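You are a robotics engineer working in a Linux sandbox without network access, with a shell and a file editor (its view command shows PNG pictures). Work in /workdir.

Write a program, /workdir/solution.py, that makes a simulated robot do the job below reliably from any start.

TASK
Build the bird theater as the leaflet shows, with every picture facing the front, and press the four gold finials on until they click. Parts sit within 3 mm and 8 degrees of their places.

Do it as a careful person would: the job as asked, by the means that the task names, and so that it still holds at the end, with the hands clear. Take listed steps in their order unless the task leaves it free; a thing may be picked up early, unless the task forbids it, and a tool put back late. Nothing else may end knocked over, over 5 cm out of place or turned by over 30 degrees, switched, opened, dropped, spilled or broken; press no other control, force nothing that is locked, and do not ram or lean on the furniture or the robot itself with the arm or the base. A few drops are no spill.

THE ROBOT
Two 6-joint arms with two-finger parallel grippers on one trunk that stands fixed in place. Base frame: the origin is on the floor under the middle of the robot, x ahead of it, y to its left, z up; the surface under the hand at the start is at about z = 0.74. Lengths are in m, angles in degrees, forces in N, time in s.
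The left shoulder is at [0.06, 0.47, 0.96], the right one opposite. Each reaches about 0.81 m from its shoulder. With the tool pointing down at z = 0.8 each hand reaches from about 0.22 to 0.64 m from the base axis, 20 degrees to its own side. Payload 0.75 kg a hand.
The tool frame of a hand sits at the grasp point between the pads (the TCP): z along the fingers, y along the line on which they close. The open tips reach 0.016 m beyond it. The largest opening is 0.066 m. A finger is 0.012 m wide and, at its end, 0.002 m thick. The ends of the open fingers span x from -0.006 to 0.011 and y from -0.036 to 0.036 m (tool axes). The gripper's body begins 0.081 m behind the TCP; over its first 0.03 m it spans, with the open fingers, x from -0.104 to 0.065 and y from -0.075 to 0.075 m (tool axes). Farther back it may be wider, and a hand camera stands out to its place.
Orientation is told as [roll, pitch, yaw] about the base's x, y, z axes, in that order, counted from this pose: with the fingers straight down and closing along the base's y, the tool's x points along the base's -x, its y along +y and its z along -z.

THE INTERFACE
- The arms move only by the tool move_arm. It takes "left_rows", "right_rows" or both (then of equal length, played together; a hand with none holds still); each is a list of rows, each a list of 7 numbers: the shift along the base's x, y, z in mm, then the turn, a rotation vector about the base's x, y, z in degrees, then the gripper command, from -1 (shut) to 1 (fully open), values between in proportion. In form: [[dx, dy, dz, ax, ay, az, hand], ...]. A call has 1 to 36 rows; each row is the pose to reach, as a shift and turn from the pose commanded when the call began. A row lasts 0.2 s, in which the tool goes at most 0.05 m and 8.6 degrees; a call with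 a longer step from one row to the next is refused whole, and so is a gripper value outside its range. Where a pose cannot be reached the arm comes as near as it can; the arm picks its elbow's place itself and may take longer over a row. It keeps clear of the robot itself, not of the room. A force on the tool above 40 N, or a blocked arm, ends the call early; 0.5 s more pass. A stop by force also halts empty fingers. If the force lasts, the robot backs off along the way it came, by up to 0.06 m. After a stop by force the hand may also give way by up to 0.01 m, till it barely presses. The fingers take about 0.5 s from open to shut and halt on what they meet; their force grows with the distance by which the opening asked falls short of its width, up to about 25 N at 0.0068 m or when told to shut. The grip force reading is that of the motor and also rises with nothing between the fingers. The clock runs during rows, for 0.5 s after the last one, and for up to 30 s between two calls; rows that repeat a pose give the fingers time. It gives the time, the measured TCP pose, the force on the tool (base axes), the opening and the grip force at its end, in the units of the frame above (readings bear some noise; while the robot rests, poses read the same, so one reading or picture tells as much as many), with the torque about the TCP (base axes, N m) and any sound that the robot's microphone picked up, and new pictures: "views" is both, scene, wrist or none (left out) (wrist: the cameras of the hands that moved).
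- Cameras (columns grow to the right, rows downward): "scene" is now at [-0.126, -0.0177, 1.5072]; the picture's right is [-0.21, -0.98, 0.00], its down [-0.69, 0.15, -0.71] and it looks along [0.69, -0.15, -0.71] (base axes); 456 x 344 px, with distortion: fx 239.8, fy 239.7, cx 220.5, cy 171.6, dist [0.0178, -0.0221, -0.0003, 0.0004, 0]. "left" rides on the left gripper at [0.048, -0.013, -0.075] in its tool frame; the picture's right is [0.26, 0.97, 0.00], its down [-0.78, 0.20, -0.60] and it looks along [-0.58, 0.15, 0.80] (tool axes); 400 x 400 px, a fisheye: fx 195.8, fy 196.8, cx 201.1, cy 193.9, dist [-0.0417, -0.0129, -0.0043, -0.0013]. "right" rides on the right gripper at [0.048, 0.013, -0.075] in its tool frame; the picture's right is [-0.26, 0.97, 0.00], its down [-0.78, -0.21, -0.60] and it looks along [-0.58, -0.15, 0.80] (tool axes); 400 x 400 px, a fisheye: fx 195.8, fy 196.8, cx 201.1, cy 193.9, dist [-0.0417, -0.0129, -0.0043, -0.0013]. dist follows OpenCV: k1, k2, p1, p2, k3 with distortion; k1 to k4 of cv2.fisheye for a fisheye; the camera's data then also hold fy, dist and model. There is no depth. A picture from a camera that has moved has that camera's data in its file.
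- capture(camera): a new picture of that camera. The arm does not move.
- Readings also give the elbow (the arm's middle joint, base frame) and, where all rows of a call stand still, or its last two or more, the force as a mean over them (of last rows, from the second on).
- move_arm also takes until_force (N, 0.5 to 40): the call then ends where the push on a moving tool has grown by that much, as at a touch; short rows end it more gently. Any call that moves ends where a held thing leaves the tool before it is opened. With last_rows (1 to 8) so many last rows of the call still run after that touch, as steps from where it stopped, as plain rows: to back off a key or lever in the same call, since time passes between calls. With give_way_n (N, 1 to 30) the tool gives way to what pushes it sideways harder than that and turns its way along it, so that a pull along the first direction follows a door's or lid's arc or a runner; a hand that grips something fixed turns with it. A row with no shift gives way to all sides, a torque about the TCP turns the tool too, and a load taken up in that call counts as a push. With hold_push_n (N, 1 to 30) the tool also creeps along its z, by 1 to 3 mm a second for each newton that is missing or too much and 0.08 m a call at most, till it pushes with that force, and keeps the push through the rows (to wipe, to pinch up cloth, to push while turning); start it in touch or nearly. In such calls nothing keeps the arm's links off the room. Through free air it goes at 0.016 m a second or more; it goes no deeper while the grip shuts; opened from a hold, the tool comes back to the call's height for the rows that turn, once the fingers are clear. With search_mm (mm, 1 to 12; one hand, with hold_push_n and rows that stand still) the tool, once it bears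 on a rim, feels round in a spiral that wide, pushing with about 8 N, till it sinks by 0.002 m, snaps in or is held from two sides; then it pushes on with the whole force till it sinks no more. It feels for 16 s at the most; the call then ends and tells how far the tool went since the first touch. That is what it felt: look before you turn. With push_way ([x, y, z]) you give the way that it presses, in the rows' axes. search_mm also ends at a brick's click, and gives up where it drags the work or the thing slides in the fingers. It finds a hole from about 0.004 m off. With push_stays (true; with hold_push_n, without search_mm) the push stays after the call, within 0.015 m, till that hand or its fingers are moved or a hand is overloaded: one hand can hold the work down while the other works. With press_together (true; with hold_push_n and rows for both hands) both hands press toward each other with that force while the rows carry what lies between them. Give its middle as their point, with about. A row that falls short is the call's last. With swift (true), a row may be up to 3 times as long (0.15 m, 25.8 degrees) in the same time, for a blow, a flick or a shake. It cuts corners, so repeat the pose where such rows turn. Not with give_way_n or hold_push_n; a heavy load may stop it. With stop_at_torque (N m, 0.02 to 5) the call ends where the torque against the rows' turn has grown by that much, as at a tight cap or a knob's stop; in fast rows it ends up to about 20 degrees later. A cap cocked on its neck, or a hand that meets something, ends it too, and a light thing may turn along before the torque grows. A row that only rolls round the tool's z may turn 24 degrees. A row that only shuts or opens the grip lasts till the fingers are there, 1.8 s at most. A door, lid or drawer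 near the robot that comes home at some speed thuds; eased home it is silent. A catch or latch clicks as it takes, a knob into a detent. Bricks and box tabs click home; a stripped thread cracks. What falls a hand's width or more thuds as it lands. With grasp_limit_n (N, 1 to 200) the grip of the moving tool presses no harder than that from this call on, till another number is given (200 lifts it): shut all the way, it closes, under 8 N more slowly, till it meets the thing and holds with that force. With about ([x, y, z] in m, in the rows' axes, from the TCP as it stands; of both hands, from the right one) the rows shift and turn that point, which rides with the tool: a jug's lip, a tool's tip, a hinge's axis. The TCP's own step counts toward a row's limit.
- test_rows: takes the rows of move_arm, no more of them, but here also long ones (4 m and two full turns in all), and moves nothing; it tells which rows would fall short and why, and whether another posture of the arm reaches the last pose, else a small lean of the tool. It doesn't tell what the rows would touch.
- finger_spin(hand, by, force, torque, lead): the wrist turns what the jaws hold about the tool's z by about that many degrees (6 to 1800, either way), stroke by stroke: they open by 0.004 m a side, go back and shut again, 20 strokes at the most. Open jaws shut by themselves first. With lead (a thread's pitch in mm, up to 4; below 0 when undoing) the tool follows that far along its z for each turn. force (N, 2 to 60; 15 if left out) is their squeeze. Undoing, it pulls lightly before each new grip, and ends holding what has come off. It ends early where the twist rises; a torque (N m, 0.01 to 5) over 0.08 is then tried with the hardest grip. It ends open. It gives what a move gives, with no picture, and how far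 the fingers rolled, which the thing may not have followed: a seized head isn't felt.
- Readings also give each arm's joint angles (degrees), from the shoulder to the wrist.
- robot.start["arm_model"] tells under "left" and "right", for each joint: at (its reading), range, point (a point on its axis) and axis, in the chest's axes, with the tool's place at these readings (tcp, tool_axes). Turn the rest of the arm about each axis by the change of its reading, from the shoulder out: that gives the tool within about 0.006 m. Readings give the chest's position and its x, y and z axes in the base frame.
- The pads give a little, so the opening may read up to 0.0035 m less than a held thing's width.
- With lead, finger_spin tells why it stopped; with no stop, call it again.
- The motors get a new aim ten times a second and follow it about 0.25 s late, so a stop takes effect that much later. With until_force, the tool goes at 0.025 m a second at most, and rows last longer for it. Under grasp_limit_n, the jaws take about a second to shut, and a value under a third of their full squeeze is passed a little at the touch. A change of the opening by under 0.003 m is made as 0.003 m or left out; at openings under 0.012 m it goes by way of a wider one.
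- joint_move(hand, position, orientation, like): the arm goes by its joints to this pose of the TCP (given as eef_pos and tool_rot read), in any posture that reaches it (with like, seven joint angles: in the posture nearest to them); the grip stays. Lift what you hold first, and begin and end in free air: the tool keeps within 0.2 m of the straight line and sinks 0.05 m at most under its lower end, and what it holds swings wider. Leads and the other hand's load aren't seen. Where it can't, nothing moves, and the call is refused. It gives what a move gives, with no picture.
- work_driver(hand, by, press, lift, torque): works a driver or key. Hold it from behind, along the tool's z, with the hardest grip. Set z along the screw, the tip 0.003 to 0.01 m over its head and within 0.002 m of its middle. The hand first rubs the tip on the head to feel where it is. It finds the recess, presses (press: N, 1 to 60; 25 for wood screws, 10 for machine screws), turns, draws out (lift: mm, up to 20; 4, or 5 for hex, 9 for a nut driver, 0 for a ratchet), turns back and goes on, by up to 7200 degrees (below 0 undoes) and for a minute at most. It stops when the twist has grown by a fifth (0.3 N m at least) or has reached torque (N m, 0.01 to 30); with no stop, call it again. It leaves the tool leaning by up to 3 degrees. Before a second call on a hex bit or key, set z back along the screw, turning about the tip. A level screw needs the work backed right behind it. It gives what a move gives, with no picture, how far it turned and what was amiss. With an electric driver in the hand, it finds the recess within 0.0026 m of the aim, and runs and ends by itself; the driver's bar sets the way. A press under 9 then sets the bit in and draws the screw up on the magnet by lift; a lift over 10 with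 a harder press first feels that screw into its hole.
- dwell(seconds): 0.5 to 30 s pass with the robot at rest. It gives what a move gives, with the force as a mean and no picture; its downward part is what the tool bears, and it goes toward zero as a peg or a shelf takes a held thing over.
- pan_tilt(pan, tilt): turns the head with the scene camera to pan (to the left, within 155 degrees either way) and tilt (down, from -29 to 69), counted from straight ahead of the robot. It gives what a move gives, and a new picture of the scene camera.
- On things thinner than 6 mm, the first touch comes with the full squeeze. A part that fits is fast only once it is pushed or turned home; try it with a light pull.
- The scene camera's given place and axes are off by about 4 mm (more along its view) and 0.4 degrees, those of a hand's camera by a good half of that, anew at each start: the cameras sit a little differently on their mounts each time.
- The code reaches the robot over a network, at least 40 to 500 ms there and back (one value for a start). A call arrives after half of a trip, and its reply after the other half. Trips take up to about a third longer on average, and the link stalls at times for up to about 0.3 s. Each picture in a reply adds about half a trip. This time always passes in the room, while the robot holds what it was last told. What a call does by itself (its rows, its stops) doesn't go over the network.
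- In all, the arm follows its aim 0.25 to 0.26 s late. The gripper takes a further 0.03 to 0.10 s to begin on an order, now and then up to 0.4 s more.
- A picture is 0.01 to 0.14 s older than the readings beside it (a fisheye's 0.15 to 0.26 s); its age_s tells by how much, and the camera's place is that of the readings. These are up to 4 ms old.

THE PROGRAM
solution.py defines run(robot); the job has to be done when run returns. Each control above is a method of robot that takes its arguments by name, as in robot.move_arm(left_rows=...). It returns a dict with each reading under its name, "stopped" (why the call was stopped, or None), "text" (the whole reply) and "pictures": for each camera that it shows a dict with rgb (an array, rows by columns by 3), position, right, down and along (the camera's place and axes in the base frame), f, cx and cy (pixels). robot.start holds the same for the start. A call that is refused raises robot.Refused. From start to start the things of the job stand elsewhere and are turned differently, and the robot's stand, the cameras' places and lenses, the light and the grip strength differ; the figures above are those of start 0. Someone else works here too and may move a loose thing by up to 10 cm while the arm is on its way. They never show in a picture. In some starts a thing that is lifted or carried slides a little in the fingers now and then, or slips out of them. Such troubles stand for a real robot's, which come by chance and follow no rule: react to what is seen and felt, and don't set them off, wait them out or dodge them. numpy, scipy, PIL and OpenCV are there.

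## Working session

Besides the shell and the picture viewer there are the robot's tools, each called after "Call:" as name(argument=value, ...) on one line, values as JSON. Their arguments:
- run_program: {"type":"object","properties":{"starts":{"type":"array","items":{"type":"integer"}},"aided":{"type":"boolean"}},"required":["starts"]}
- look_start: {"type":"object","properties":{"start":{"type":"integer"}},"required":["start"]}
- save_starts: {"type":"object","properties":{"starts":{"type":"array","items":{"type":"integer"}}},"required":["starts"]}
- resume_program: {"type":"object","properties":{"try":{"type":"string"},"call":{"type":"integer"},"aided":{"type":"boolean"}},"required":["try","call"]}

Start 0 reads:
t: 0.0
left_eef_pos: [0.3915, 0.1466, 0.9645]
left_tool_rot: [0.5, 0.6, 0.0]
left_ft_force: [0.2, 0.3, -0.2]
left_moment: [-0.05, 0.02, -0.01]
left_opening: 0.0661
left_finger_force: 0.1
left_joint angles: [44.3, 22.5, 0.0, 77.1, 0.1, 81.1, 44.2]
left_elbow: [0.1819, 0.3511, 1.2141]
right_eef_pos: [0.3748, -0.1854, 1.0152]
right_tool_rot: [-0.6, 0.6, 0.1]
right_ft_force: [-0.1, -0.3, 0.4]
right_moment: [-0.01, -0.01, 0.01]
right_opening: 0.0661
right_finger_force: 0.0
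right_joint angles: [42.1, 13.5, 0.0, 80.8, 0.0, 86.5, 42.0]
right_elbow: [0.1548, -0.384, 1.2379]
chest position: [-0.0002, 0.0001, 0.9601]
chest axes: [[1.0, 0.0, 0.0], [0.0, 1.0, 0.0], [0.0, 0.0, 1.0]]
head pan, tilt: [-12.4, 45.1]
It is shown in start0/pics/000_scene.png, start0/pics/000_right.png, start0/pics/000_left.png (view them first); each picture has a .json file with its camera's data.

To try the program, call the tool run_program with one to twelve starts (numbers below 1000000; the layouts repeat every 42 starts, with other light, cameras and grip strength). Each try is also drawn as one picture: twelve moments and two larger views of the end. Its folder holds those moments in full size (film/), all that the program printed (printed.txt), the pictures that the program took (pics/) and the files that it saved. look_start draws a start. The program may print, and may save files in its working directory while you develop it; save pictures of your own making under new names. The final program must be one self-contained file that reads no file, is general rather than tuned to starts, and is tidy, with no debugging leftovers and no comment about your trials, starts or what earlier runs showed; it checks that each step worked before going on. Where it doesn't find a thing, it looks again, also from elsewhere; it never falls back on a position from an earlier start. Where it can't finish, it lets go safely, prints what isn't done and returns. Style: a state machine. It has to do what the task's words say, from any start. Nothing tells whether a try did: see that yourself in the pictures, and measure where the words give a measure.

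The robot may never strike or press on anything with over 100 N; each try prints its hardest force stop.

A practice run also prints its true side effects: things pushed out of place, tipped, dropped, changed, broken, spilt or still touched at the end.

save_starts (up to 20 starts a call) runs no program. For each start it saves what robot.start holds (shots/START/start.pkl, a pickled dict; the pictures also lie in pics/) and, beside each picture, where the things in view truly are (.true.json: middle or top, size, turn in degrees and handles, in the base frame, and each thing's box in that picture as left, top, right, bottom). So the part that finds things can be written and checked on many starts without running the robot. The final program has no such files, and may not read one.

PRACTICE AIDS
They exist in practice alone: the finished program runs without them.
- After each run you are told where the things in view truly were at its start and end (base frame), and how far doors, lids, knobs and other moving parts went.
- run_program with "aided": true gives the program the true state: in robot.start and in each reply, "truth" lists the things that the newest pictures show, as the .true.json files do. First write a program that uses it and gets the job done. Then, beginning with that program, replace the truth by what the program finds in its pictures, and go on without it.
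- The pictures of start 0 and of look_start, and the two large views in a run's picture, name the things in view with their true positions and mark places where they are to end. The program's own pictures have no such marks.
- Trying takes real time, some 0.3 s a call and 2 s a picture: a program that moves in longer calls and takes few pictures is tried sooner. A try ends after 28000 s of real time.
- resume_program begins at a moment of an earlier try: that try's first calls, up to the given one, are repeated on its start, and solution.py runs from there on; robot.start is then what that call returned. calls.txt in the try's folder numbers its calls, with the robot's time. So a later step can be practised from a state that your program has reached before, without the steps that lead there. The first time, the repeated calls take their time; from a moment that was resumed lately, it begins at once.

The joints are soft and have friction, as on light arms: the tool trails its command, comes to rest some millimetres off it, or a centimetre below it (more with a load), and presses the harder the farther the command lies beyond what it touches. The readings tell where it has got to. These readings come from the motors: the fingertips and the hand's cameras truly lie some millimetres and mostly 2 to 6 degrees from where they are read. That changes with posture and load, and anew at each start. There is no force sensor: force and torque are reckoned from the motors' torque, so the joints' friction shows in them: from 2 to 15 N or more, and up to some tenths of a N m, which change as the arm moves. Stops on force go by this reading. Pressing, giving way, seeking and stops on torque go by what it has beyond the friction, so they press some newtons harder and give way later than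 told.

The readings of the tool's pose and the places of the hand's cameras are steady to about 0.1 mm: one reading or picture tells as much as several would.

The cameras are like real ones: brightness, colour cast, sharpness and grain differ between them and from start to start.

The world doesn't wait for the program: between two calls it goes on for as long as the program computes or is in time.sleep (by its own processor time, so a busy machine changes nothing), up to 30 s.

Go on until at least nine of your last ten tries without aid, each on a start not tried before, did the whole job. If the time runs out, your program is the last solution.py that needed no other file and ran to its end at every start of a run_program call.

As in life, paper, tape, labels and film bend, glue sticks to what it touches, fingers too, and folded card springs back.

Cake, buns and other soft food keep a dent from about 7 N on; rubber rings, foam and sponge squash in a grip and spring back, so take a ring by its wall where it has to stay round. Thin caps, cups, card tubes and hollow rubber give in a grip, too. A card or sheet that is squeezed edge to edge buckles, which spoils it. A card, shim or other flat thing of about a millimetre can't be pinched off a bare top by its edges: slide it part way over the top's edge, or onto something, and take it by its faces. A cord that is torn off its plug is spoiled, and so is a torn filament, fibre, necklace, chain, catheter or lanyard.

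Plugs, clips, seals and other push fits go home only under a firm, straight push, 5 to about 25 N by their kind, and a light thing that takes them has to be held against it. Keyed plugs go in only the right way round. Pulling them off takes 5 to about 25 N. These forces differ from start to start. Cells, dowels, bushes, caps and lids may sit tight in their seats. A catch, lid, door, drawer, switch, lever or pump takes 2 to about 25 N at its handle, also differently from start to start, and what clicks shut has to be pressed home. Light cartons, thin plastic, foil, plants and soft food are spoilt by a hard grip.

```bash
cd /workdir; ls -laR . | head -50; nproc; free -g; python3 -c "import cv2, scipy, numpy; print(cv2.__version__, scipy.__version__, numpy.__version__)"; pip list 2>/dev/null
```

```text
.:
total 16
drwxr-xr-x  4 agent agent 4096 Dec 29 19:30 .
drwxr-xr-x 22 root  root  4096 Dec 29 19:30 ..
drwxr-xr-x  2 agent agent 4096 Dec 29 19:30 pics
drwxr-xr-x  3 agent agent 4096 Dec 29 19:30 start0

./pics:
total 8
drwxr-xr-x 2 agent agent 4096 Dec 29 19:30 .
drwxr-xr-x 4 agent agent 4096 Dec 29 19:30 ..

./start0:
total 12
drwxr-xr-x 3 agent agent 4096 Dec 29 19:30 .
drwxr-xr-x 4 agent agent 4096 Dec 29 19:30 ..
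drwxr-xr-x 2 agent agent 4096 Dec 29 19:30 pics

./start0/pics:
total 732
drwxr-xr-x 2 agent agent   4096 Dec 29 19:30 .
drwxr-xr-x 3 agent agent   4096 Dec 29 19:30 ..
-rw-r--r-- 1 agent agent    276 Jan  1  1970 000_left.json
-rw-r--r-- 1 agent agent 254201 Jan  1  1970 000_left.png
-rw-r--r-- 1 agent agent    280 Jan  1  1970 000_right.json
-rw-r--r-- 1 agent agent 248896 Jan  1  1970 000_right.png
-rw-r--r-- 1 agent agent    278 Jan  1  1970 000_scene.json
-rw-r--r-- 1 agent agent 219226 Jan  1  1970 000_scene.png
2
               total        used        free      shared  buff/cache   available
Mem:               3           0           3           0           0           3
Swap:              0           0           0
4.12.0 1.16.1 2.3.5
```

View /workdir/start0/pics/000_scene.png

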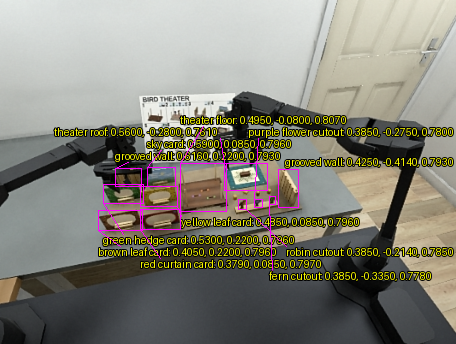

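View /workdir/start0/pics/000_right.png

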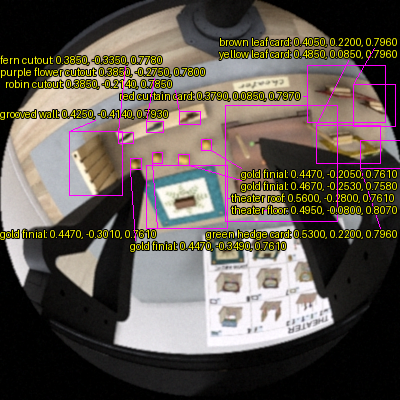

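View /workdir/start0/pics/000_left.png

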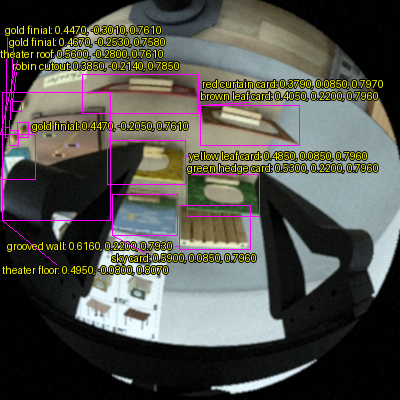

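Call:
save_starts(starts=[0,1,2,3,4,5,6,7,8,9,10,11,12,13,14,15,16,17,18,19])

```text
shots/0: start.pkl, pics/000_scene.true.json, pics/000_right.true.json, pics/000_left.true.json
shots/1: start.pkl, pics/000_scene.true.json, pics/000_right.true.json, pics/000_left.true.json
shots/2: start.pkl, pics/000_scene.true.json, pics/000_right.true.json, pics/000_left.true.json
shots/3: start.pkl, pics/000_scene.true.json, pics/000_right.true.json, pics/000_left.true.json
shots/4: start.pkl, pics/000_scene.true.json, pics/000_right.true.json, pics/000_left.true.json
shots/5: start.pkl, pics/000_scene.true.json, pics/000_right.true.json, pics/000_left.true.json
shots/6: start.pkl, pics/000_scene.true.json, pics/000_right.true.json, pics/000_left.true.json
shots/7: start.pkl, pics/000_scene.true.json, pics/000_right.true.json, pics/000_left.true.json
shots/8: start.pkl, pics/000_scene.true.json, pics/000_right.true.json, pics/000_left.true.json
shots/9: start.pkl, pics/000_scene.true.json, pics/000_right.true.json, pics/000_left.true.json
shots/10: start.pkl, pics/000_scene.true.json, pics/000_right.true.json, pics/000_left.true.json
shots/11: start.pkl, pics/000_scene.true.json, pics/000_right.true.json, pics/000_left.true.json
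shots/12: start.pkl, pics/000_scene.true.json, pics/000_right.true.json, pics/000_left.true.json
shots/13: start.pkl, pics/000_scene.true.json, pics/000_right.true.json, pics/000_left.true.json
shots/14: start.pkl, pics/000_scene.true.json, pics/000_right.true.json, pics/000_left.true.json
shots/15: start.pkl, pics/000_scene.true.json, pics/000_right.true.json, pics/000_left.true.json
shots/16: start.pkl, pics/000_scene.true.json, pics/000_right.true.json, pics/000_left.true.json
shots/17: start.pkl, pics/000_scene.true.json, pics/000_right.true.json, pics/000_left.true.json
shots/18: start.pkl, pics/000_scene.true.json, pics/000_right.true.json, pics/000_left.true.json
shots/19: start.pkl, pics/000_scene.true.json, pics/000_right.true.json, pics/000_left.true.json
```

```bash
cd /workdir; cat start0/pics/*.json; ls -R shots | head -40
```

```text
{"position": [0.3445, 0.1332, 1.0404], "right": [-0.2554, 0.9668, 0.0103], "down": [0.7813, 0.2001, 0.5912], "along": [0.5695, 0.159, -0.8065], "f": 195.8, "cx": 201.1, "cy": 193.9, "fy": 196.8, "dist": [-0.0417, -0.0129, -0.0043, -0.0013], "model": "fisheye", "age_s": 0.222}{"position": [0.3276, -0.1719, 1.0894], "right": [0.2541, 0.9671, -0.0127], "down": [0.7819, -0.1977, 0.5913], "along": [0.5693, -0.1602, -0.8064], "f": 195.8, "cx": 201.1, "cy": 193.9, "fy": 196.8, "dist": [-0.0417, -0.0129, -0.0043, -0.0013], "model": "fisheye", "age_s": 0.193}{"position": [-0.126, -0.0177, 1.5072], "right": [-0.2146, -0.9767, 0.0], "down": [-0.6918, 0.152, -0.7059], "along": [0.6895, -0.1515, -0.7083], "f": 239.8, "cx": 220.5, "cy": 171.6, "fy": 239.7, "dist": [0.0178, -0.0221, -0.0003, 0.0004, 0], "model": "radial", "age_s": 0.051}shots:
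0
1
10
11
12
13
14
15
16
17
18
19
2
3
4
5
6
7
8
9

shots/0:
pics
start.pkl

shots/0/pics:
000_left.json
000_left.png
000_left.true.json
000_right.json
000_right.png
000_right.true.json
000_scene.json
000_scene.png
000_scene.true.json

shots/1:
pics
start.pkl
```

```bash
cd /workdir; cat shots/0/pics/000_scene.true.json; echo; cat shots/0/pics/000_right.true.json; echo; python3 -c "
import pickle
s=pickle.load(open('shots/0/start.pkl','rb'))
for k,v in s.items():
    if k=='pictures':
        for c,p in v.items(): print(c,{a:(b if a!='rgb' else b.shape) for a,b in p.items()})
    else: print(k,v)
"
mkdir -p w; python3 -c "
import cv2
for c in ['scene','left','right']:
    im=cv2.imread(f'shots/0/pics/000_{c}.png')
    cv2.imwrite(f'w/s0_{c}.png',cv2.resize(im,None,fx=3,fy=3,interpolation=cv2.INTER_CUBIC))
"
```

```text
{"time_s": 0.0, "things": [{"name": "grooved wall", "centre": [0.616, 0.22, 0.793], "size": [0.016, 0.126, 0.086], "yaw": -180.0, "tilt": 0, "foot_top_z": [0.75, 0.836], "box": [115, 168, 141, 186]}, {"name": "grooved wall", "centre": [0.425, -0.414, 0.793], "size": [0.016, 0.126, 0.086], "yaw": 90.0, "tilt": 0, "foot_top_z": [0.75, 0.836], "box": [278, 169, 298, 207]}, {"name": "sky card", "centre": [0.59, 0.085, 0.796], "size": [0.124, 0.002, 0.085], "yaw": -90.0, "tilt": 0, "foot_top_z": [0.754, 0.839], "box": [147, 167, 175, 186]}, {"name": "green hedge card", "centre": [0.53, 0.22, 0.796], "size": [0.124, 0.002, 0.085], "yaw": -90.0, "tilt": 0, "foot_top_z": [0.754, 0.839], "box": [103, 184, 143, 203]}, {"name": "yellow leaf card", "centre": [0.485, 0.085, 0.796], "size": [0.124, 0.002, 0.085], "yaw": -90.0, "tilt": 0, "foot_top_z": [0.754, 0.839], "box": [140, 186, 177, 206]}, {"name": "brown leaf card", "centre": [0.405, 0.22, 0.796], "size": [0.124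, 0.002, 0.085], "yaw": -90.0, "tilt": 0, "foot_top_z": [0.754, 0.839], "box": [98, 210, 142, 230]}, {"name": "red curtain card", "centre": [0.379, 0.085, 0.797], "size": [0.124, 0.002, 0.085], "yaw": -90.0, "tilt": 2, "foot_top_z": [0.754, 0.839], "box": [140, 209, 180, 229]}, {"name": "robin cutout", "centre": [0.385, -0.214, 0.785], "size": [0.03, 0.003, 0.062], "yaw": -90.0, "tilt": 0, "foot_top_z": [0.754, 0.816], "box": [238, 199, 246, 209]}, {"name": "purple flower cutout", "centre": [0.385, -0.275, 0.78], "size": [0.028, 0.003, 0.052], "yaw": -90.0, "tilt": 0, "foot_top_z": [0.754, 0.806], "box": [254, 199, 262, 207]}, {"name": "fern cutout", "centre": [0.385, -0.335, 0.778], "size": [0.02, 0.003, 0.049], "yaw": -90.0, "tilt": 0, "foot_top_z": [0.754, 0.803], "box": [269, 196, 275, 204]}, {"name": "theater roof", "centre": [0.56, -0.28, 0.761], "size": [0.16, 0.132, 0.022], "yaw": -90.0, "tilt": 0, "foot_top_z": [0.75, 0.772], "box": [224, 163, 267, 190]}, {"name": "gold finial", "centre": [0.447, -0.205, 0.761], "size": [0.017, 0.017, 0.022], "yaw": -90.0, "tilt": 0, "foot_top_z": [0.75, 0.772]}, {"name": "gold finial", "centre": [0.467, -0.253, 0.758], "size": [0.017, 0.017, 0.022], "yaw": -131.0, "tilt": 88, "foot_top_z": [0.749, 0.767]}, {"name": "gold finial", "centre": [0.447, -0.301, 0.761], "size": [0.017, 0.017, 0.022], "yaw": -90.0, "tilt": 0, "foot_top_z": [0.75, 0.772]}, {"name": "gold finial", "centre": [0.447, -0.349, 0.761], "size": [0.017, 0.017, 0.022], "yaw": -90.0, "tilt": 0, "foot_top_z": [0.75, 0.772]}, {"name": "theater floor", "centre": [0.495, -0.08, 0.807], "size": [0.164, 0.136, 0.115], "yaw": -90.0, "tilt": 0, "foot_top_z": [0.75, 0.865], "box": [180, 163, 226, 211]}]}
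{"time_s": 0.0, "things": [{"name": "grooved wall", "centre": [0.616, 0.22, 0.793], "size": [0.016, 0.126, 0.086], "yaw": -180.0, "tilt": 0, "foot_top_z": [0.75, 0.836]}, {"name": "grooved wall", "centre": [0.425, -0.414, 0.793], "size": [0.016, 0.126, 0.086], "yaw": 90.0, "tilt": 0, "foot_top_z": [0.75, 0.836], "box": [69, 131, 122, 195]}, {"name": "sky card", "centre": [0.59, 0.085, 0.796], "size": [0.124, 0.002, 0.085], "yaw": -90.0, "tilt": 0, "foot_top_z": [0.754, 0.839]}, {"name": "green hedge card", "centre": [0.53, 0.22, 0.796], "size": [0.124, 0.002, 0.085], "yaw": -90.0, "tilt": 0, "foot_top_z": [0.754, 0.839], "box": [360, 140, 400, 168]}, {"name": "yellow leaf card", "centre": [0.485, 0.085, 0.796], "size": [0.124, 0.002, 0.085], "yaw": -90.0, "tilt": 0, "foot_top_z": [0.754, 0.839], "box": [316, 125, 380, 163]}, {"name": "brown leaf card", "centre": [0.405, 0.22, 0.796], "size": [0.124, 0.002, 0.085], "yaw": -90.0, "tilt": 0, "foot_top_z": [0.754, 0.839], "box": [353, 84, 395, 126]}, {"name": "red curtain card", "centre": [0.379, 0.085, 0.797], "size": [0.124, 0.002, 0.085], "yaw": -90.0, "tilt": 2, "foot_top_z": [0.754, 0.839], "box": [307, 65, 385, 122]}, {"name": "robin cutout", "centre": [0.385, -0.214, 0.785], "size": [0.03, 0.003, 0.062], "yaw": -90.0, "tilt": 0, "foot_top_z": [0.754, 0.816], "box": [179, 111, 200, 124]}, {"name": "purple flower cutout", "centre": [0.385, -0.275, 0.78], "size": [0.028, 0.003, 0.052], "yaw": -90.0, "tilt": 0, "foot_top_z": [0.754, 0.806], "box": [146, 121, 163, 132]}, {"name": "fern cutout", "centre": [0.385, -0.335, 0.778], "size": [0.02, 0.003, 0.049], "yaw": -90.0, "tilt": 0, "foot_top_z": [0.754, 0.803], "box": [118, 132, 133, 143]}, {"name": "theater roof", "centre": [0.56, -0.28, 0.761], "size": [0.16, 0.132, 0.022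], "yaw": -90.0, "tilt": 0, "foot_top_z": [0.75, 0.772], "box": [146, 165, 227, 228]}, {"name": "gold finial", "centre": [0.447, -0.205, 0.761], "size": [0.017, 0.017, 0.022], "yaw": -90.0, "tilt": 0, "foot_top_z": [0.75, 0.772], "box": [201, 139, 211, 150]}, {"name": "gold finial", "centre": [0.467, -0.253, 0.758], "size": [0.017, 0.017, 0.022], "yaw": -131.0, "tilt": 88, "foot_top_z": [0.749, 0.767], "box": [178, 154, 189, 165]}, {"name": "gold finial", "centre": [0.447, -0.301, 0.761], "size": [0.017, 0.017, 0.022], "yaw": -90.0, "tilt": 0, "foot_top_z": [0.75, 0.772], "box": [152, 152, 162, 163]}, {"name": "gold finial", "centre": [0.447, -0.349, 0.761], "size": [0.017, 0.017, 0.022], "yaw": -90.0, "tilt": 0, "foot_top_z": [0.75, 0.772], "box": [130, 158, 141, 169]}, {"name": "theater floor", "centre": [0.495, -0.08, 0.807], "size": [0.164, 0.136, 0.115], "yaw": -90.0, "tilt": 0, "foot_top_z": [0.75, 0.865], "box": [225, 105, 337, 221]}]}
stopped None
text t: 0.0
left_eef_pos: [0.3915, 0.1466, 0.9645]
left_tool_rot: [0.5, 0.6, 0.0]
left_ft_force: [0.2, 0.3, -0.2]
left_moment: [-0.05, 0.02, -0.01]
left_opening: 0.0661
left_finger_force: 0.1
left_joint angles: [44.3, 22.5, 0.0, 77.1, 0.1, 81.1, 44.2]
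left_elbow: [0.1819, 0.3511, 1.2141]
right_eef_pos: [0.3748, -0.1854, 1.0152]
right_tool_rot: [-0.6, 0.6, 0.1]
right_ft_force: [-0.1, -0.3, 0.4]
right_moment: [-0.01, -0.01, 0.01]
right_opening: 0.0661
right_finger_force: 0.0
right_joint angles: [42.1, 13.5, 0.0, 80.8, 0.0, 86.5, 42.0]
right_elbow: [0.1548, -0.384, 1.2379]
chest position: [-0.0002, 0.0001, 0.9601]
chest axes: [[1.0, 0.0, 0.0], [0.0, 1.0, 0.0], [0.0, 0.0, 1.0]]
head pan, tilt: [-12.4, 45.1]
t 0.0
left_eef_pos [0.3915, 0.1466, 0.9645]
left_tool_rot [0.5, 0.6, 0.0]
left_ft_force [0.2, 0.3, -0.2]
left_moment [-0.05, 0.02, -0.01]
left_opening 0.0661
left_finger_force 0.1
left_joint angles [44.3, 22.5, 0.0, 77.1, 0.1, 81.1, 44.2]
left_elbow [0.1819, 0.3511, 1.2141]
right_eef_pos [0.3748, -0.1854, 1.0152]
right_tool_rot [-0.6, 0.6, 0.1]
right_ft_force [-0.1, -0.3, 0.4]
right_moment [-0.01, -0.01, 0.01]
right_opening 0.0661
right_finger_force 0.0
right_joint angles [42.1, 13.5, 0.0, 80.8, 0.0, 86.5, 42.0]
right_elbow [0.1548, -0.384, 1.2379]
chest position [-0.0002, 0.0001, 0.9601]
chest axes [[1.0, 0.0, 0.0], [0.0, 1.0, 0.0], [0.0, 0.0, 1.0]]
head pan, tilt [-12.4, 45.1]
scene {'position': array([-0.126 , -0.0177,  1.5072]), 'right': array([-0.2146, -0.9767,  0.    ]), 'down': array([-0.6918,  0.152 , -0.7059]), 'along': array([ 0.6895, -0.1515, -0.7083]), 'f': 239.8, 'cx': 220.5, 'cy': 171.6, 'fy': 239.7, 'dist': array([ 0.0178, -0.0221, -0.0003,  0.0004,  0.    ]), 'model': 'radial', 'age_s': 0.051, 'rgb': (344, 456, 3)}
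right {'position': array([ 0.3276, -0.1719,  1.0894]), 'right': array([ 0.2541,  0.9671, -0.0127]), 'down': array([ 0.7819, -0.1977,  0.5913]), 'along': array([ 0.5693, -0.1602, -0.8064]), 'f': 195.8, 'cx': 201.1, 'cy': 193.9, 'fy': 196.8, 'dist': array([-0.0417, -0.0129, -0.0043, -0.0013]), 'model': 'fisheye', 'age_s': 0.193, 'rgb': (400, 400, 3)}
left {'position': array([0.3445, 0.1332, 1.0404]), 'right': array([-0.2554,  0.9668,  0.0103]), 'down': array([0.7813, 0.2001, 0.5912]), 'along': array([ 0.5695,  0.159 , -0.8065]), 'f': 195.8, 'cx': 201.1, 'cy': 193.9, 'fy': 196.8, 'dist': array([-0.0417, -0.0129, -0.0043, -0.0013]), 'model': 'fisheye', 'age_s': 0.222, 'rgb': (400, 400, 3)}
arm_model {'left': {'at': [44.28, 22.52, 0.0, 77.12, 0.05, 81.15, 44.18], 'range': [[-175.0, 175.0], [-104.0, 70.0], [0.0, 0.0], [2.0, 178.0], [-175.0, 175.0], [-105.0, 126.0], [-175.0, 175.0]], 'point': [[0.06, 0.47, -0.0481], [0.06, 0.47, 0.0], [0.06, 0.47, 0.0], [0.1816, 0.3514, 0.2543], [0.3228, 0.2137, 0.2208], [0.3934, 0.1449, 0.2041], [0.3923, 0.1458, 0.0994]], 'axis': [[0.0, 0.0, -1.0], [0.6981, 0.716, 0.0], [0.0, 0.0, 0.0], [0.6981, 0.716, 0.0], [-0.7059, 0.6883, 0.1674], [0.698, 0.7161, -0.0009], [0.0104, -0.0089, 0.9999]], 'slides': [False, False, False, False, False, False, False], 'tcp': [0.3914, 0.1467, 0.0044], 'tool_axes': [[-1.0, 0.0008, 0.0096], [0.0008, 1.0, 0.0089], [-0.0096, 0.0089, -0.9999]]}, 'right': {'at': [42.13, 13.55, 0.0, 80.82, 0.01, 86.48, 42.0], 'range': [[-175.0, 175.0], [-104.0, 70.0], [0.0, 0.0], [2.0, 178.0], [-175.0, 175.0], [-105.0, 126.0], [-175.0, 175.0]], 'point': [[0.06, -0.47, -0.048], [0.06, -0.47, 0.0], [0.06, -0.47, 0.0], [0.155, -0.384, 0.2777], [0.3029, -0.2503, 0.2625], [0.3769, -0.1834, 0.2549], [0.3757, -0.1844, 0.1502]], 'axis': [[0.0, 0.0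, 1.0], [-0.6708, 0.7416, 0.0], [0.0, 0.0, 0.0], [-0.6708, 0.7416, 0.0], [0.7395, 0.6689, -0.0761], [-0.6708, 0.7416, 0.0002], [-0.011, -0.0096, -0.9999]], 'slides': [False, False, False, False, False, False, False], 'tcp': [0.3748, -0.1853, 0.0552], 'tool_axes': [[-0.9999, -0.0014, 0.0103], [-0.0015, 1.0, -0.0096], [-0.0102, -0.0096, -0.9999]]}}
```

View /workdir/w/s0_scene.png

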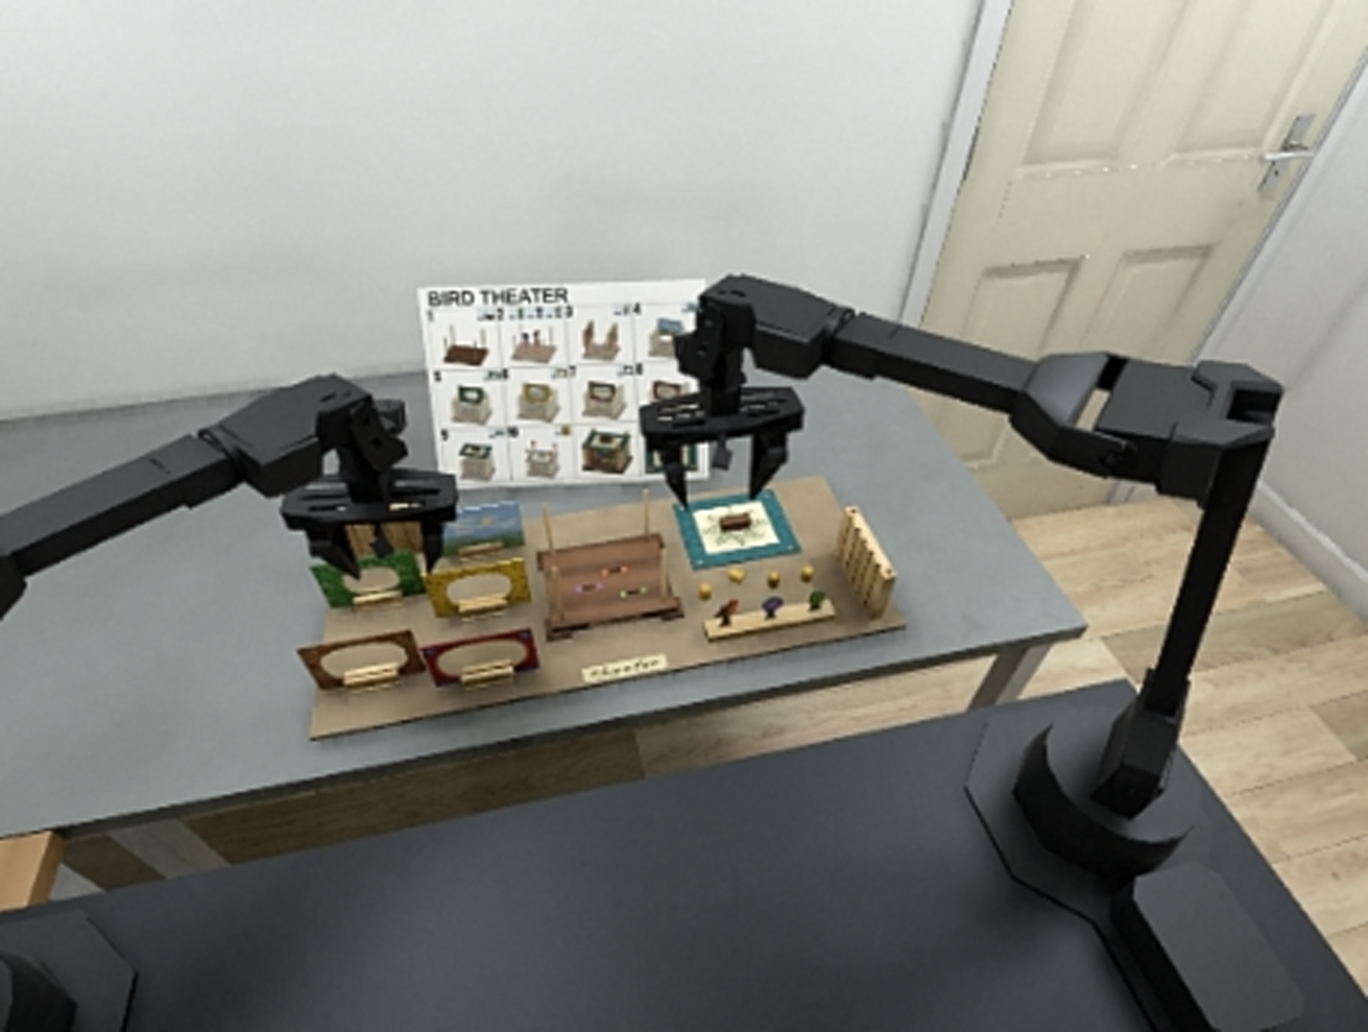

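View /workdir/w/s0_right.png

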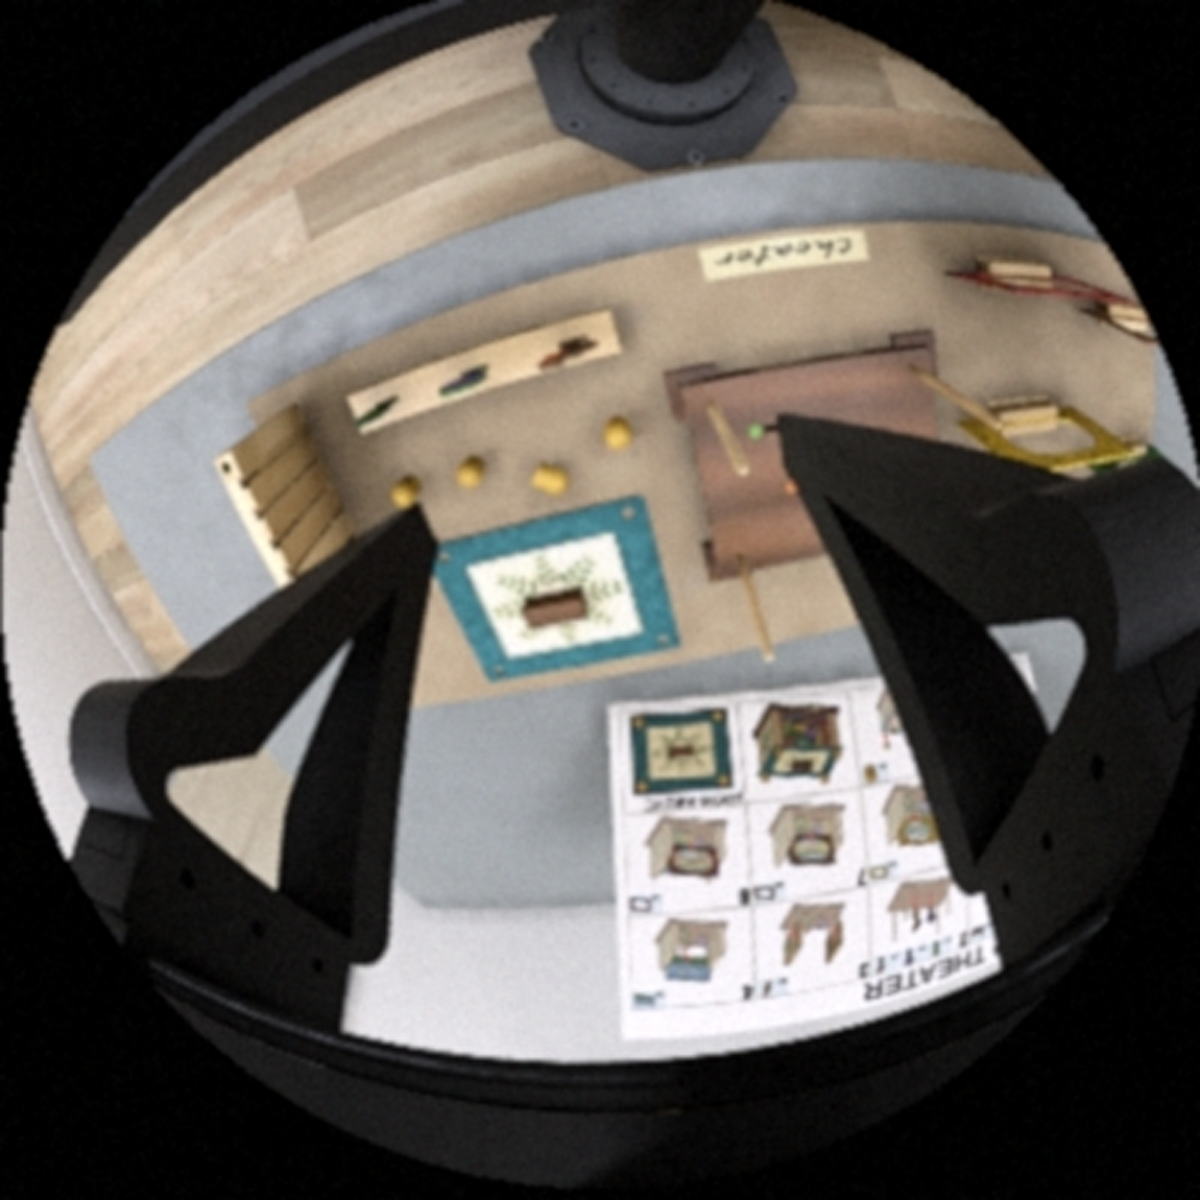

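View /workdir/w/s0_left.png

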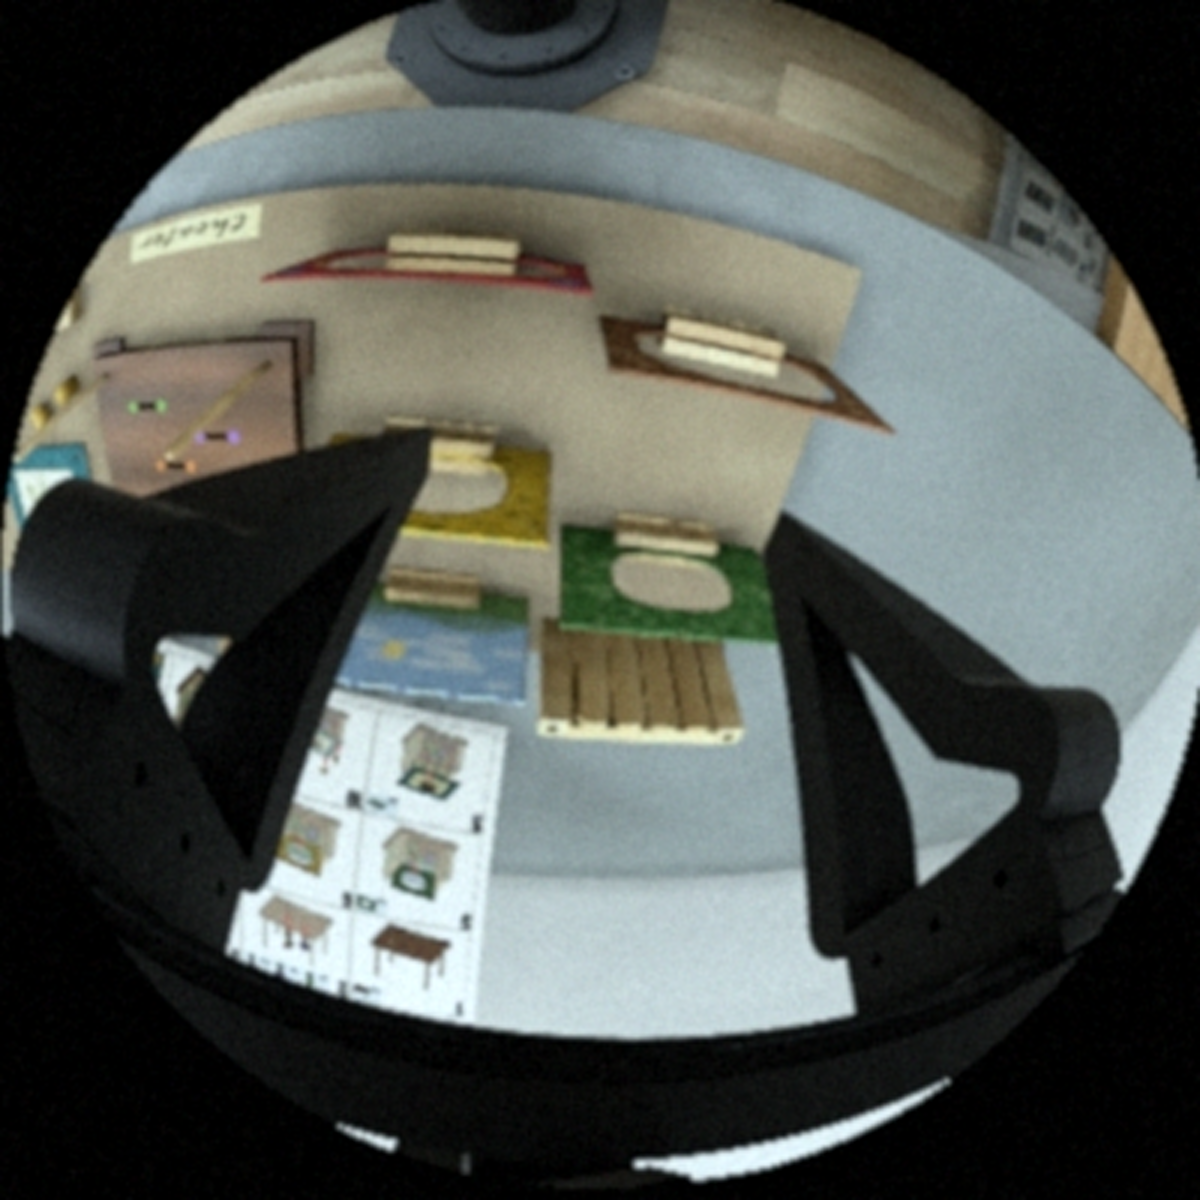

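Call:
save_starts(starts=[20,21,22,23,24,25,26,27,28,29,30,31,32,33,34,35,36,37,38,39])

```text
shots/20: start.pkl, pics/000_scene.true.json, pics/000_right.true.json, pics/000_left.true.json
shots/21: start.pkl, pics/000_scene.true.json, pics/000_right.true.json, pics/000_left.true.json
shots/22: start.pkl, pics/000_scene.true.json, pics/000_right.true.json, pics/000_left.true.json
shots/23: start.pkl, pics/000_scene.true.json, pics/000_right.true.json, pics/000_left.true.json
shots/24: start.pkl, pics/000_scene.true.json, pics/000_right.true.json, pics/000_left.true.json
shots/25: start.pkl, pics/000_scene.true.json, pics/000_right.true.json, pics/000_left.true.json
shots/26: start.pkl, pics/000_scene.true.json, pics/000_right.true.json, pics/000_left.true.json
shots/27: start.pkl, pics/000_scene.true.json, pics/000_right.true.json, pics/000_left.true.json
shots/28: start.pkl, pics/000_scene.true.json, pics/000_right.true.json, pics/000_left.true.json
shots/29: start.pkl, pics/000_scene.true.json, pics/000_right.true.json, pics/000_left.true.json
shots/30: start.pkl, pics/000_scene.true.json, pics/000_right.true.json, pics/000_left.true.json
shots/31: start.pkl, pics/000_scene.true.json, pics/000_right.true.json, pics/000_left.true.json
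shots/32: start.pkl, pics/000_scene.true.json, pics/000_right.true.json, pics/000_left.true.json
shots/33: start.pkl, pics/000_scene.true.json, pics/000_right.true.json, pics/000_left.true.json
shots/34: start.pkl, pics/000_scene.true.json, pics/000_right.true.json, pics/000_left.true.json
shots/35: start.pkl, pics/000_scene.true.json, pics/000_right.true.json, pics/000_left.true.json
shots/36: start.pkl, pics/000_scene.true.json, pics/000_right.true.json, pics/000_left.true.json
shots/37: start.pkl, pics/000_scene.true.json, pics/000_right.true.json, pics/000_left.true.json
shots/38: start.pkl, pics/000_scene.true.json, pics/000_right.true.json, pics/000_left.true.json
shots/39: start.pkl, pics/000_scene.true.json, pics/000_right.true.json, pics/000_left.true.json
```

```bash
cd /workdir; python3 -c "
import json,pickle
for s in range(20):
    t=json.load(open(f'shots/{s}/pics/000_scene.true.json'))
    st=pickle.load(open(f'shots/{s}/start.pkl','rb'))
    print('START',s, st['left_eef_pos'],st['right_eef_pos'],st['head pan, tilt'],st['chest position'])
    print('  '+'; '.join(f\"{x['name'][:9]} {x['centre']} y{x['yaw']:.0f} t{x['tilt']}\" for x in t['things']))
" | head -24; python3 -c "
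import cv2,numpy as np
ims=[cv2.imread(f'shots/{s}/pics/000_scene.png') for s in range(12)]
cv2.imwrite('w/m.png',np.vstack([np.hstack(ims[i*4:i*4+4]) for i in range(3)]))
"
```

```text
START 0 [0.3915, 0.1466, 0.9645] [0.3748, -0.1854, 1.0152] [-12.4, 45.1] [-0.0002, 0.0001, 0.9601]
  grooved w [0.616, 0.22, 0.793] y-180 t0; grooved w [0.425, -0.414, 0.793] y90 t0; sky card [0.59, 0.085, 0.796] y-90 t0; green hed [0.53, 0.22, 0.796] y-90 t0; yellow le [0.485, 0.085, 0.796] y-90 t0; brown lea [0.405, 0.22, 0.796] y-90 t0; red curta [0.379, 0.085, 0.797] y-90 t2; robin cut [0.385, -0.214, 0.785] y-90 t0; purple fl [0.385, -0.275, 0.78] y-90 t0; fern cuto [0.385, -0.335, 0.778] y-90 t0; theater r [0.56, -0.28, 0.761] y-90 t0; gold fini [0.447, -0.205, 0.761] y-90 t0; gold fini [0.467, -0.253, 0.758] y-131 t88; gold fini [0.447, -0.301, 0.761] y-90 t0; gold fini [0.447, -0.349, 0.761] y-90 t0; theater f [0.495, -0.08, 0.807] y-90 t0
START 1 [0.3132, 0.7305, 1.0231] [0.3362, -0.1097, 0.9991] [-4.5, 34.3] [0.0002, 0.0001, 0.9599]
  grooved w [0.666, 0.27, 0.793] y-180 t0; grooved w [0.475, -0.364, 0.793] y90 t0; sky card [0.64, 0.135, 0.796] y-90 t0; green hed [0.58, 0.27, 0.796] y-90 t0; yellow le [0.535, 0.135, 0.796] y-90 t0; brown lea [0.455, 0.27, 0.796] y-90 t0; red curta [0.429, 0.135, 0.797] y-90 t2; robin cut [0.435, -0.164, 0.785] y-90 t0; purple fl [0.435, -0.225, 0.78] y-90 t0; theater r [0.632, -0.348, 0.761] y2 t0; gold fini [0.504, -0.137, 0.758] y69 t88; gold fini [0.506, -0.194, 0.758] y78 t88; gold fini [0.497, -0.251, 0.761] y-90 t0; folded ye [0.186, 0.834, 0.77] y1 t0; folded ye [0.192, 0.84, 0.75] y-1 t0; theater f [0.545, -0.03, 0.807] y-90 t0
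START 2 [0.3244, 0.142, 1.0625] [0.338, -0.1052, 1.0145] [-8.2, 56.6] [0.0002, 0.0, 0.9599]
  grooved w [0.566, 0.27, 0.793] y-180 t0; grooved w [0.375, -0.364, 0.793] y90 t0; sky card [0.54, 0.135, 0.796] y-90 t0; green hed [0.48, 0.27, 0.796] y-90 t0; yellow le [0.435, 0.135, 0.796] y-90 t0; brown lea [0.355, 0.27, 0.796] y-90 t0; red curta [0.329, 0.135, 0.797] y-90 t2; robin cut [0.335, -0.164, 0.785] y-90 t0; purple fl [0.335, -0.225, 0.78] y-90 t0; fern cuto [0.335, -0.285, 0.778] y-90 t0; theater r [0.51, -0.23, 0.761] y-90 t0; gold fini [0.397, -0.155, 0.761] y-90 t0; gold fini [0.397, -0.203, 0.761] y-90 t0; gold fini [0.397, -0.251, 0.761] y-90 t0; gold fini [0.38, -0.303, 0.758] y-36 t88; theater f [0.445, -0.03, 0.807] y-90 t0
START 3 [0.2614, 0.126, 1.0735] [0.2668, -0.114, 1.0672] [-10.1, 47.9] [0.0, 0.0, 0.9599]
  grooved w [0.616, 0.22, 0.793] y-180 t0; grooved w [0.425, -0.414, 0.793] y90 t0; sky card [0.59, 0.085, 0.796] y-90 t0; green hed [0.53, 0.22, 0.796] y-90 t0; yellow le [0.485, 0.085, 0.796] y-90 t0; brown lea [0.405, 0.22, 0.796] y-90 t0; red curta [0.379, 0.085, 0.797] y-90 t2; robin cut [0.385, -0.214, 0.785] y-90 t0; purple fl [0.385, -0.275, 0.78] y-90 t0; fern cuto [0.385, -0.335, 0.778] y-90 t0; theater r [0.559, -0.297, 0.761] y-170 t0; gold fini [0.447, -0.205, 0.761] y-90 t0; gold fini [0.447, -0.253, 0.761] y-90 t0; gold fini [0.447, -0.301, 0.761] y-90 t0; gold fini [0.447, -0.349, 0.761] y-90 t0; theater f [0.495, -0.08, 0.807] y-90 t0
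START 4 [0.3395, 0.2441, 1.0335] [0.3471, -0.0685, 0.9904] [10.6, 41.6] [-0.0001, -0.0001, 0.9601]
  grooved w [0.616, 0.32, 0.793] y-180 t0; grooved w [0.425, -0.314, 0.793] y90 t0; sky card [0.59, 0.185, 0.796] y-90 t0; green hed [0.53, 0.32, 0.796] y-90 t0; yellow le [0.485, 0.185, 0.796] y-90 t0; brown lea [0.405, 0.32, 0.796] y-90 t0; red curta [0.379, 0.185, 0.797] y-90 t2; robin cut [0.385, -0.114, 0.785] y-90 t0; purple fl [0.385, -0.175, 0.78] y-90 t0; fern cuto [0.385, -0.235, 0.778] y-90 t0; theater r [0.56, -0.18, 0.761] y-90 t0; gold fini [0.447, -0.105, 0.761] y-90 t0; gold fini [0.447, -0.153, 0.761] y-90 t0; gold fini [0.429, -0.217, 0.758] y-166 t88; gold fini [0.447, -0.249, 0.761] y-90 t0; theater f [0.495, 0.02, 0.807] y-90 t0
START 5 [0.3594, 0.3311, 1.002] [0.2881, -0.0341, 1.0568] [11.2, 44.4] [-0.0, -0.0001, 0.9602]
  grooved w [0.566, 0.37, 0.793] y-180 t0; grooved w [0.375, -0.264, 0.793] y90 t0; sky card [0.54, 0.235, 0.796] y-90 t0; green hed [0.48, 0.37, 0.796] y-90 t0; yellow le [0.435, 0.235, 0.796] y-90 t0; brown lea [0.355, 0.37, 0.796] y-90 t0; red curta [0.329, 0.235, 0.797] y-90 t2; robin cut [0.335, -0.064, 0.785] y-90 t0; purple fl [0.335, -0.125, 0.78] y-90 t0; fern cuto [0.335, -0.185, 0.778] y-90 t0; theater r [0.51, -0.13, 0.761] y-90 t0; gold fini [0.397, -0.055, 0.761] y-90 t0; gold fini [0.392, -0.089, 0.758] y82 t88; gold fini [0.38, -0.143, 0.758] y-14 t88; gold fini [0.397, -0.199, 0.761] y-90 t0; theater f [0.445, 0.07, 0.807] y-90 t0
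START 6 [0.3133, 0.165, 1.0685] [0.271, -0.1046, 1.0717] [-2.3, 47.2] [0.0, -0.0001, 0.9602]
  grooved w [0.566, 0.27, 0.793] y-180 t0; grooved w [0.375, -0.364, 0.793] y90 t0; sky card [0.54, 0.135, 0.796] y-90 t0; green hed [0.48, 0.27, 0.796] y-90 t0; yellow le [0.435, 0.135, 0.796] y-90 t0; brown lea [0.355, 0.27, 0.796] y-90 t0; red curta [0.329, 0.135, 0.797] y-90 t2; robin cut [0.335, -0.164, 0.785] y-90 t0; purple fl [0.335, -0.225, 0.78] y-90 t0; fern cuto [0.335, -0.285, 0.778] y-90 t0; theater r [0.51, -0.23, 0.761] y-90 t0; gold fini [0.382, -0.165, 0.758] y165 t88; gold fini [0.397, -0.203, 0.761] y-90 t0; gold fini [0.397, -0.251, 0.761] y-90 t0; gold fini [0.397, -0.299, 0.761] y-90 t0; theater f [0.445, -0.03, 0.807] y-90 t0
START 7 [0.3075, 0.1763, 1.0875] [0.3452, -0.0763, 0.9642] [12.7, 39.0] [0.0002, -0.0001, 0.9599]
  grooved w [0.616, 0.32, 0.793] y-180 t0; grooved w [0.425, -0.314, 0.793] y90 t0; sky card [0.59, 0.185, 0.796] y-90 t0; green hed [0.53, 0.32, 0.796] y-90 t0; yellow le [0.485, 0.185, 0.796] y-90 t0; brown lea [0.405, 0.32, 0.796] y-90 t0; red curta [0.379, 0.185, 0.797] y-90 t2; robin cut [0.385, -0.114, 0.785] y-90 t0; purple fl [0.385, -0.175, 0.78] y-90 t0; fern cuto [0.385, -0.235, 0.778] y-90 t0; theater r [0.56, -0.18, 0.761] y-90 t0; gold fini [0.433, -0.09, 0.758] y-91 t88; gold fini [0.447, -0.153, 0.761] y-90 t0; gold fini [0.447, -0.201, 0.761] y-90 t0; theater f [0.495, 0.02, 0.807] y-90 t0; theater p [0.495, 0.02, 0.755] y-90 t0
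START 8 [0.4373, 0.2693, 1.012] [0.2814, -0.0684, 1.0528] [1.3, 53.7] [-0.0001, -0.0002, 0.9601]
  grooved w [0.616, 0.32, 0.793] y-180 t0; grooved w [0.425, -0.314, 0.793] y90 t0; sky card [0.59, 0.185, 0.796] y-90 t0; green hed [0.53, 0.32, 0.796] y-90 t0; yellow le [0.485, 0.185, 0.796] y-90 t0; brown lea [0.405, 0.32, 0.796] y-90 t0; red curta [0.379, 0.185, 0.797] y-90 t2; robin cut [0.385, -0.114, 0.785] y-90 t0; purple fl [0.385, -0.175, 0.78] y-90 t0; fern cuto [0.385, -0.235, 0.778] y-90 t0; theater r [0.56, -0.18, 0.761] y-90 t0; gold fini [0.447, -0.105, 0.761] y-90 t0; gold fini [0.461, -0.152, 0.758] y135 t88; gold fini [0.447, -0.201, 0.761] y-90 t0; gold fini [0.447, -0.249, 0.761] y-90 t0; theater f [0.495, 0.02, 0.807] y-90 t0
START 9 [0.3397, 0.0986, 0.9991] [0.3642, -0.2057, 1.0386] [-22.6, 44.8] [0.0001, 0.0001, 0.96]
  grooved w [0.616, 0.17, 0.793] y-180 t0; grooved w [0.425, -0.464, 0.793] y90 t0; sky card [0.59, 0.035, 0.796] y-90 t0; green hed [0.53, 0.17, 0.796] y-90 t0; yellow le [0.485, 0.035, 0.796] y-90 t0; brown lea [0.405, 0.17, 0.796] y-90 t0; red curta [0.379, 0.035, 0.797] y-90 t2; robin cut [0.385, -0.264, 0.785] y-90 t0; purple fl [0.385, -0.325, 0.78] y-90 t0; fern cuto [0.385, -0.385, 0.778] y-90 t0; theater r [0.56, -0.33, 0.761] y-90 t0; gold fini [0.447, -0.255, 0.761] y-90 t0; gold fini [0.447, -0.303, 0.761] y-90 t0; gold fini [0.447, -0.351, 0.761] y-90 t0; gold fini [0.447, -0.399, 0.761] y-90 t0; theater f [0.495, -0.13, 0.807] y-90 t0
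START 10 [0.3334, 0.1188, 1.0162] [0.3138, -0.1642, 1.0453] [-6.2, 59.6] [-0.0001, -0.0001, 0.9602]
  grooved w [0.616, 0.22, 0.793] y-180 t0; grooved w [0.425, -0.414, 0.793] y90 t0; sky card [0.59, 0.085, 0.796] y-90 t0; green hed [0.53, 0.22, 0.796] y-90 t0; yellow le [0.485, 0.085, 0.796] y-90 t0; brown lea [0.405, 0.22, 0.796] y-90 t0; red curta [0.379, 0.085, 0.797] y-90 t2; robin cut [0.385, -0.214, 0.785] y-90 t0; purple fl [0.385, -0.275, 0.78] y-90 t0; fern cuto [0.385, -0.335, 0.778] y-90 t0; theater r [0.56, -0.28, 0.761] y-90 t0; gold fini [0.447, -0.205, 0.761] y-90 t0; gold fini [0.447, -0.253, 0.761] y-90 t0; gold fini [0.462, -0.303, 0.758] y-64 t88; gold fini [0.455, -0.351, 0.758] y43 t88; theater f [0.495, -0.08, 0.807] y-90 t0
START 11 [0.3265, 0.1391, 1.061] [0.3821, -0.1694, 0.9951] [-5.0, 55.2] [-0.0, 0.0, 0.9598]
  grooved w [0.566, 0.22, 0.793] y-180 t0; grooved w [0.375, -0.414, 0.793] y90 t0; sky card [0.54, 0.085, 0.796] y-90 t0; green hed [0.48, 0.22, 0.796] y-90 t0; yellow le [0.435, 0.085, 0.796] y-90 t0; brown lea [0.355, 0.22, 0.796] y-90 t0; red curta [0.329, 0.085, 0.797] y-90 t2; robin cut [0.335, -0.214, 0.785] y-90 t0; purple fl [0.335, -0.275, 0.78] y-90 t0; fern cuto [0.335, -0.335, 0.778] y-90 t0; theater r [0.51, -0.28, 0.761] y-90 t0; gold fini [0.397, -0.205, 0.761] y-90 t0; gold fini [0.389, -0.265, 0.758] y150 t88; gold fini [0.397, -0.301, 0.761] y-90 t0; gold fini [0.407, -0.339, 0.758] y-178 t88; theater f [0.445, -0.08, 0.807] y-90 t0
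```

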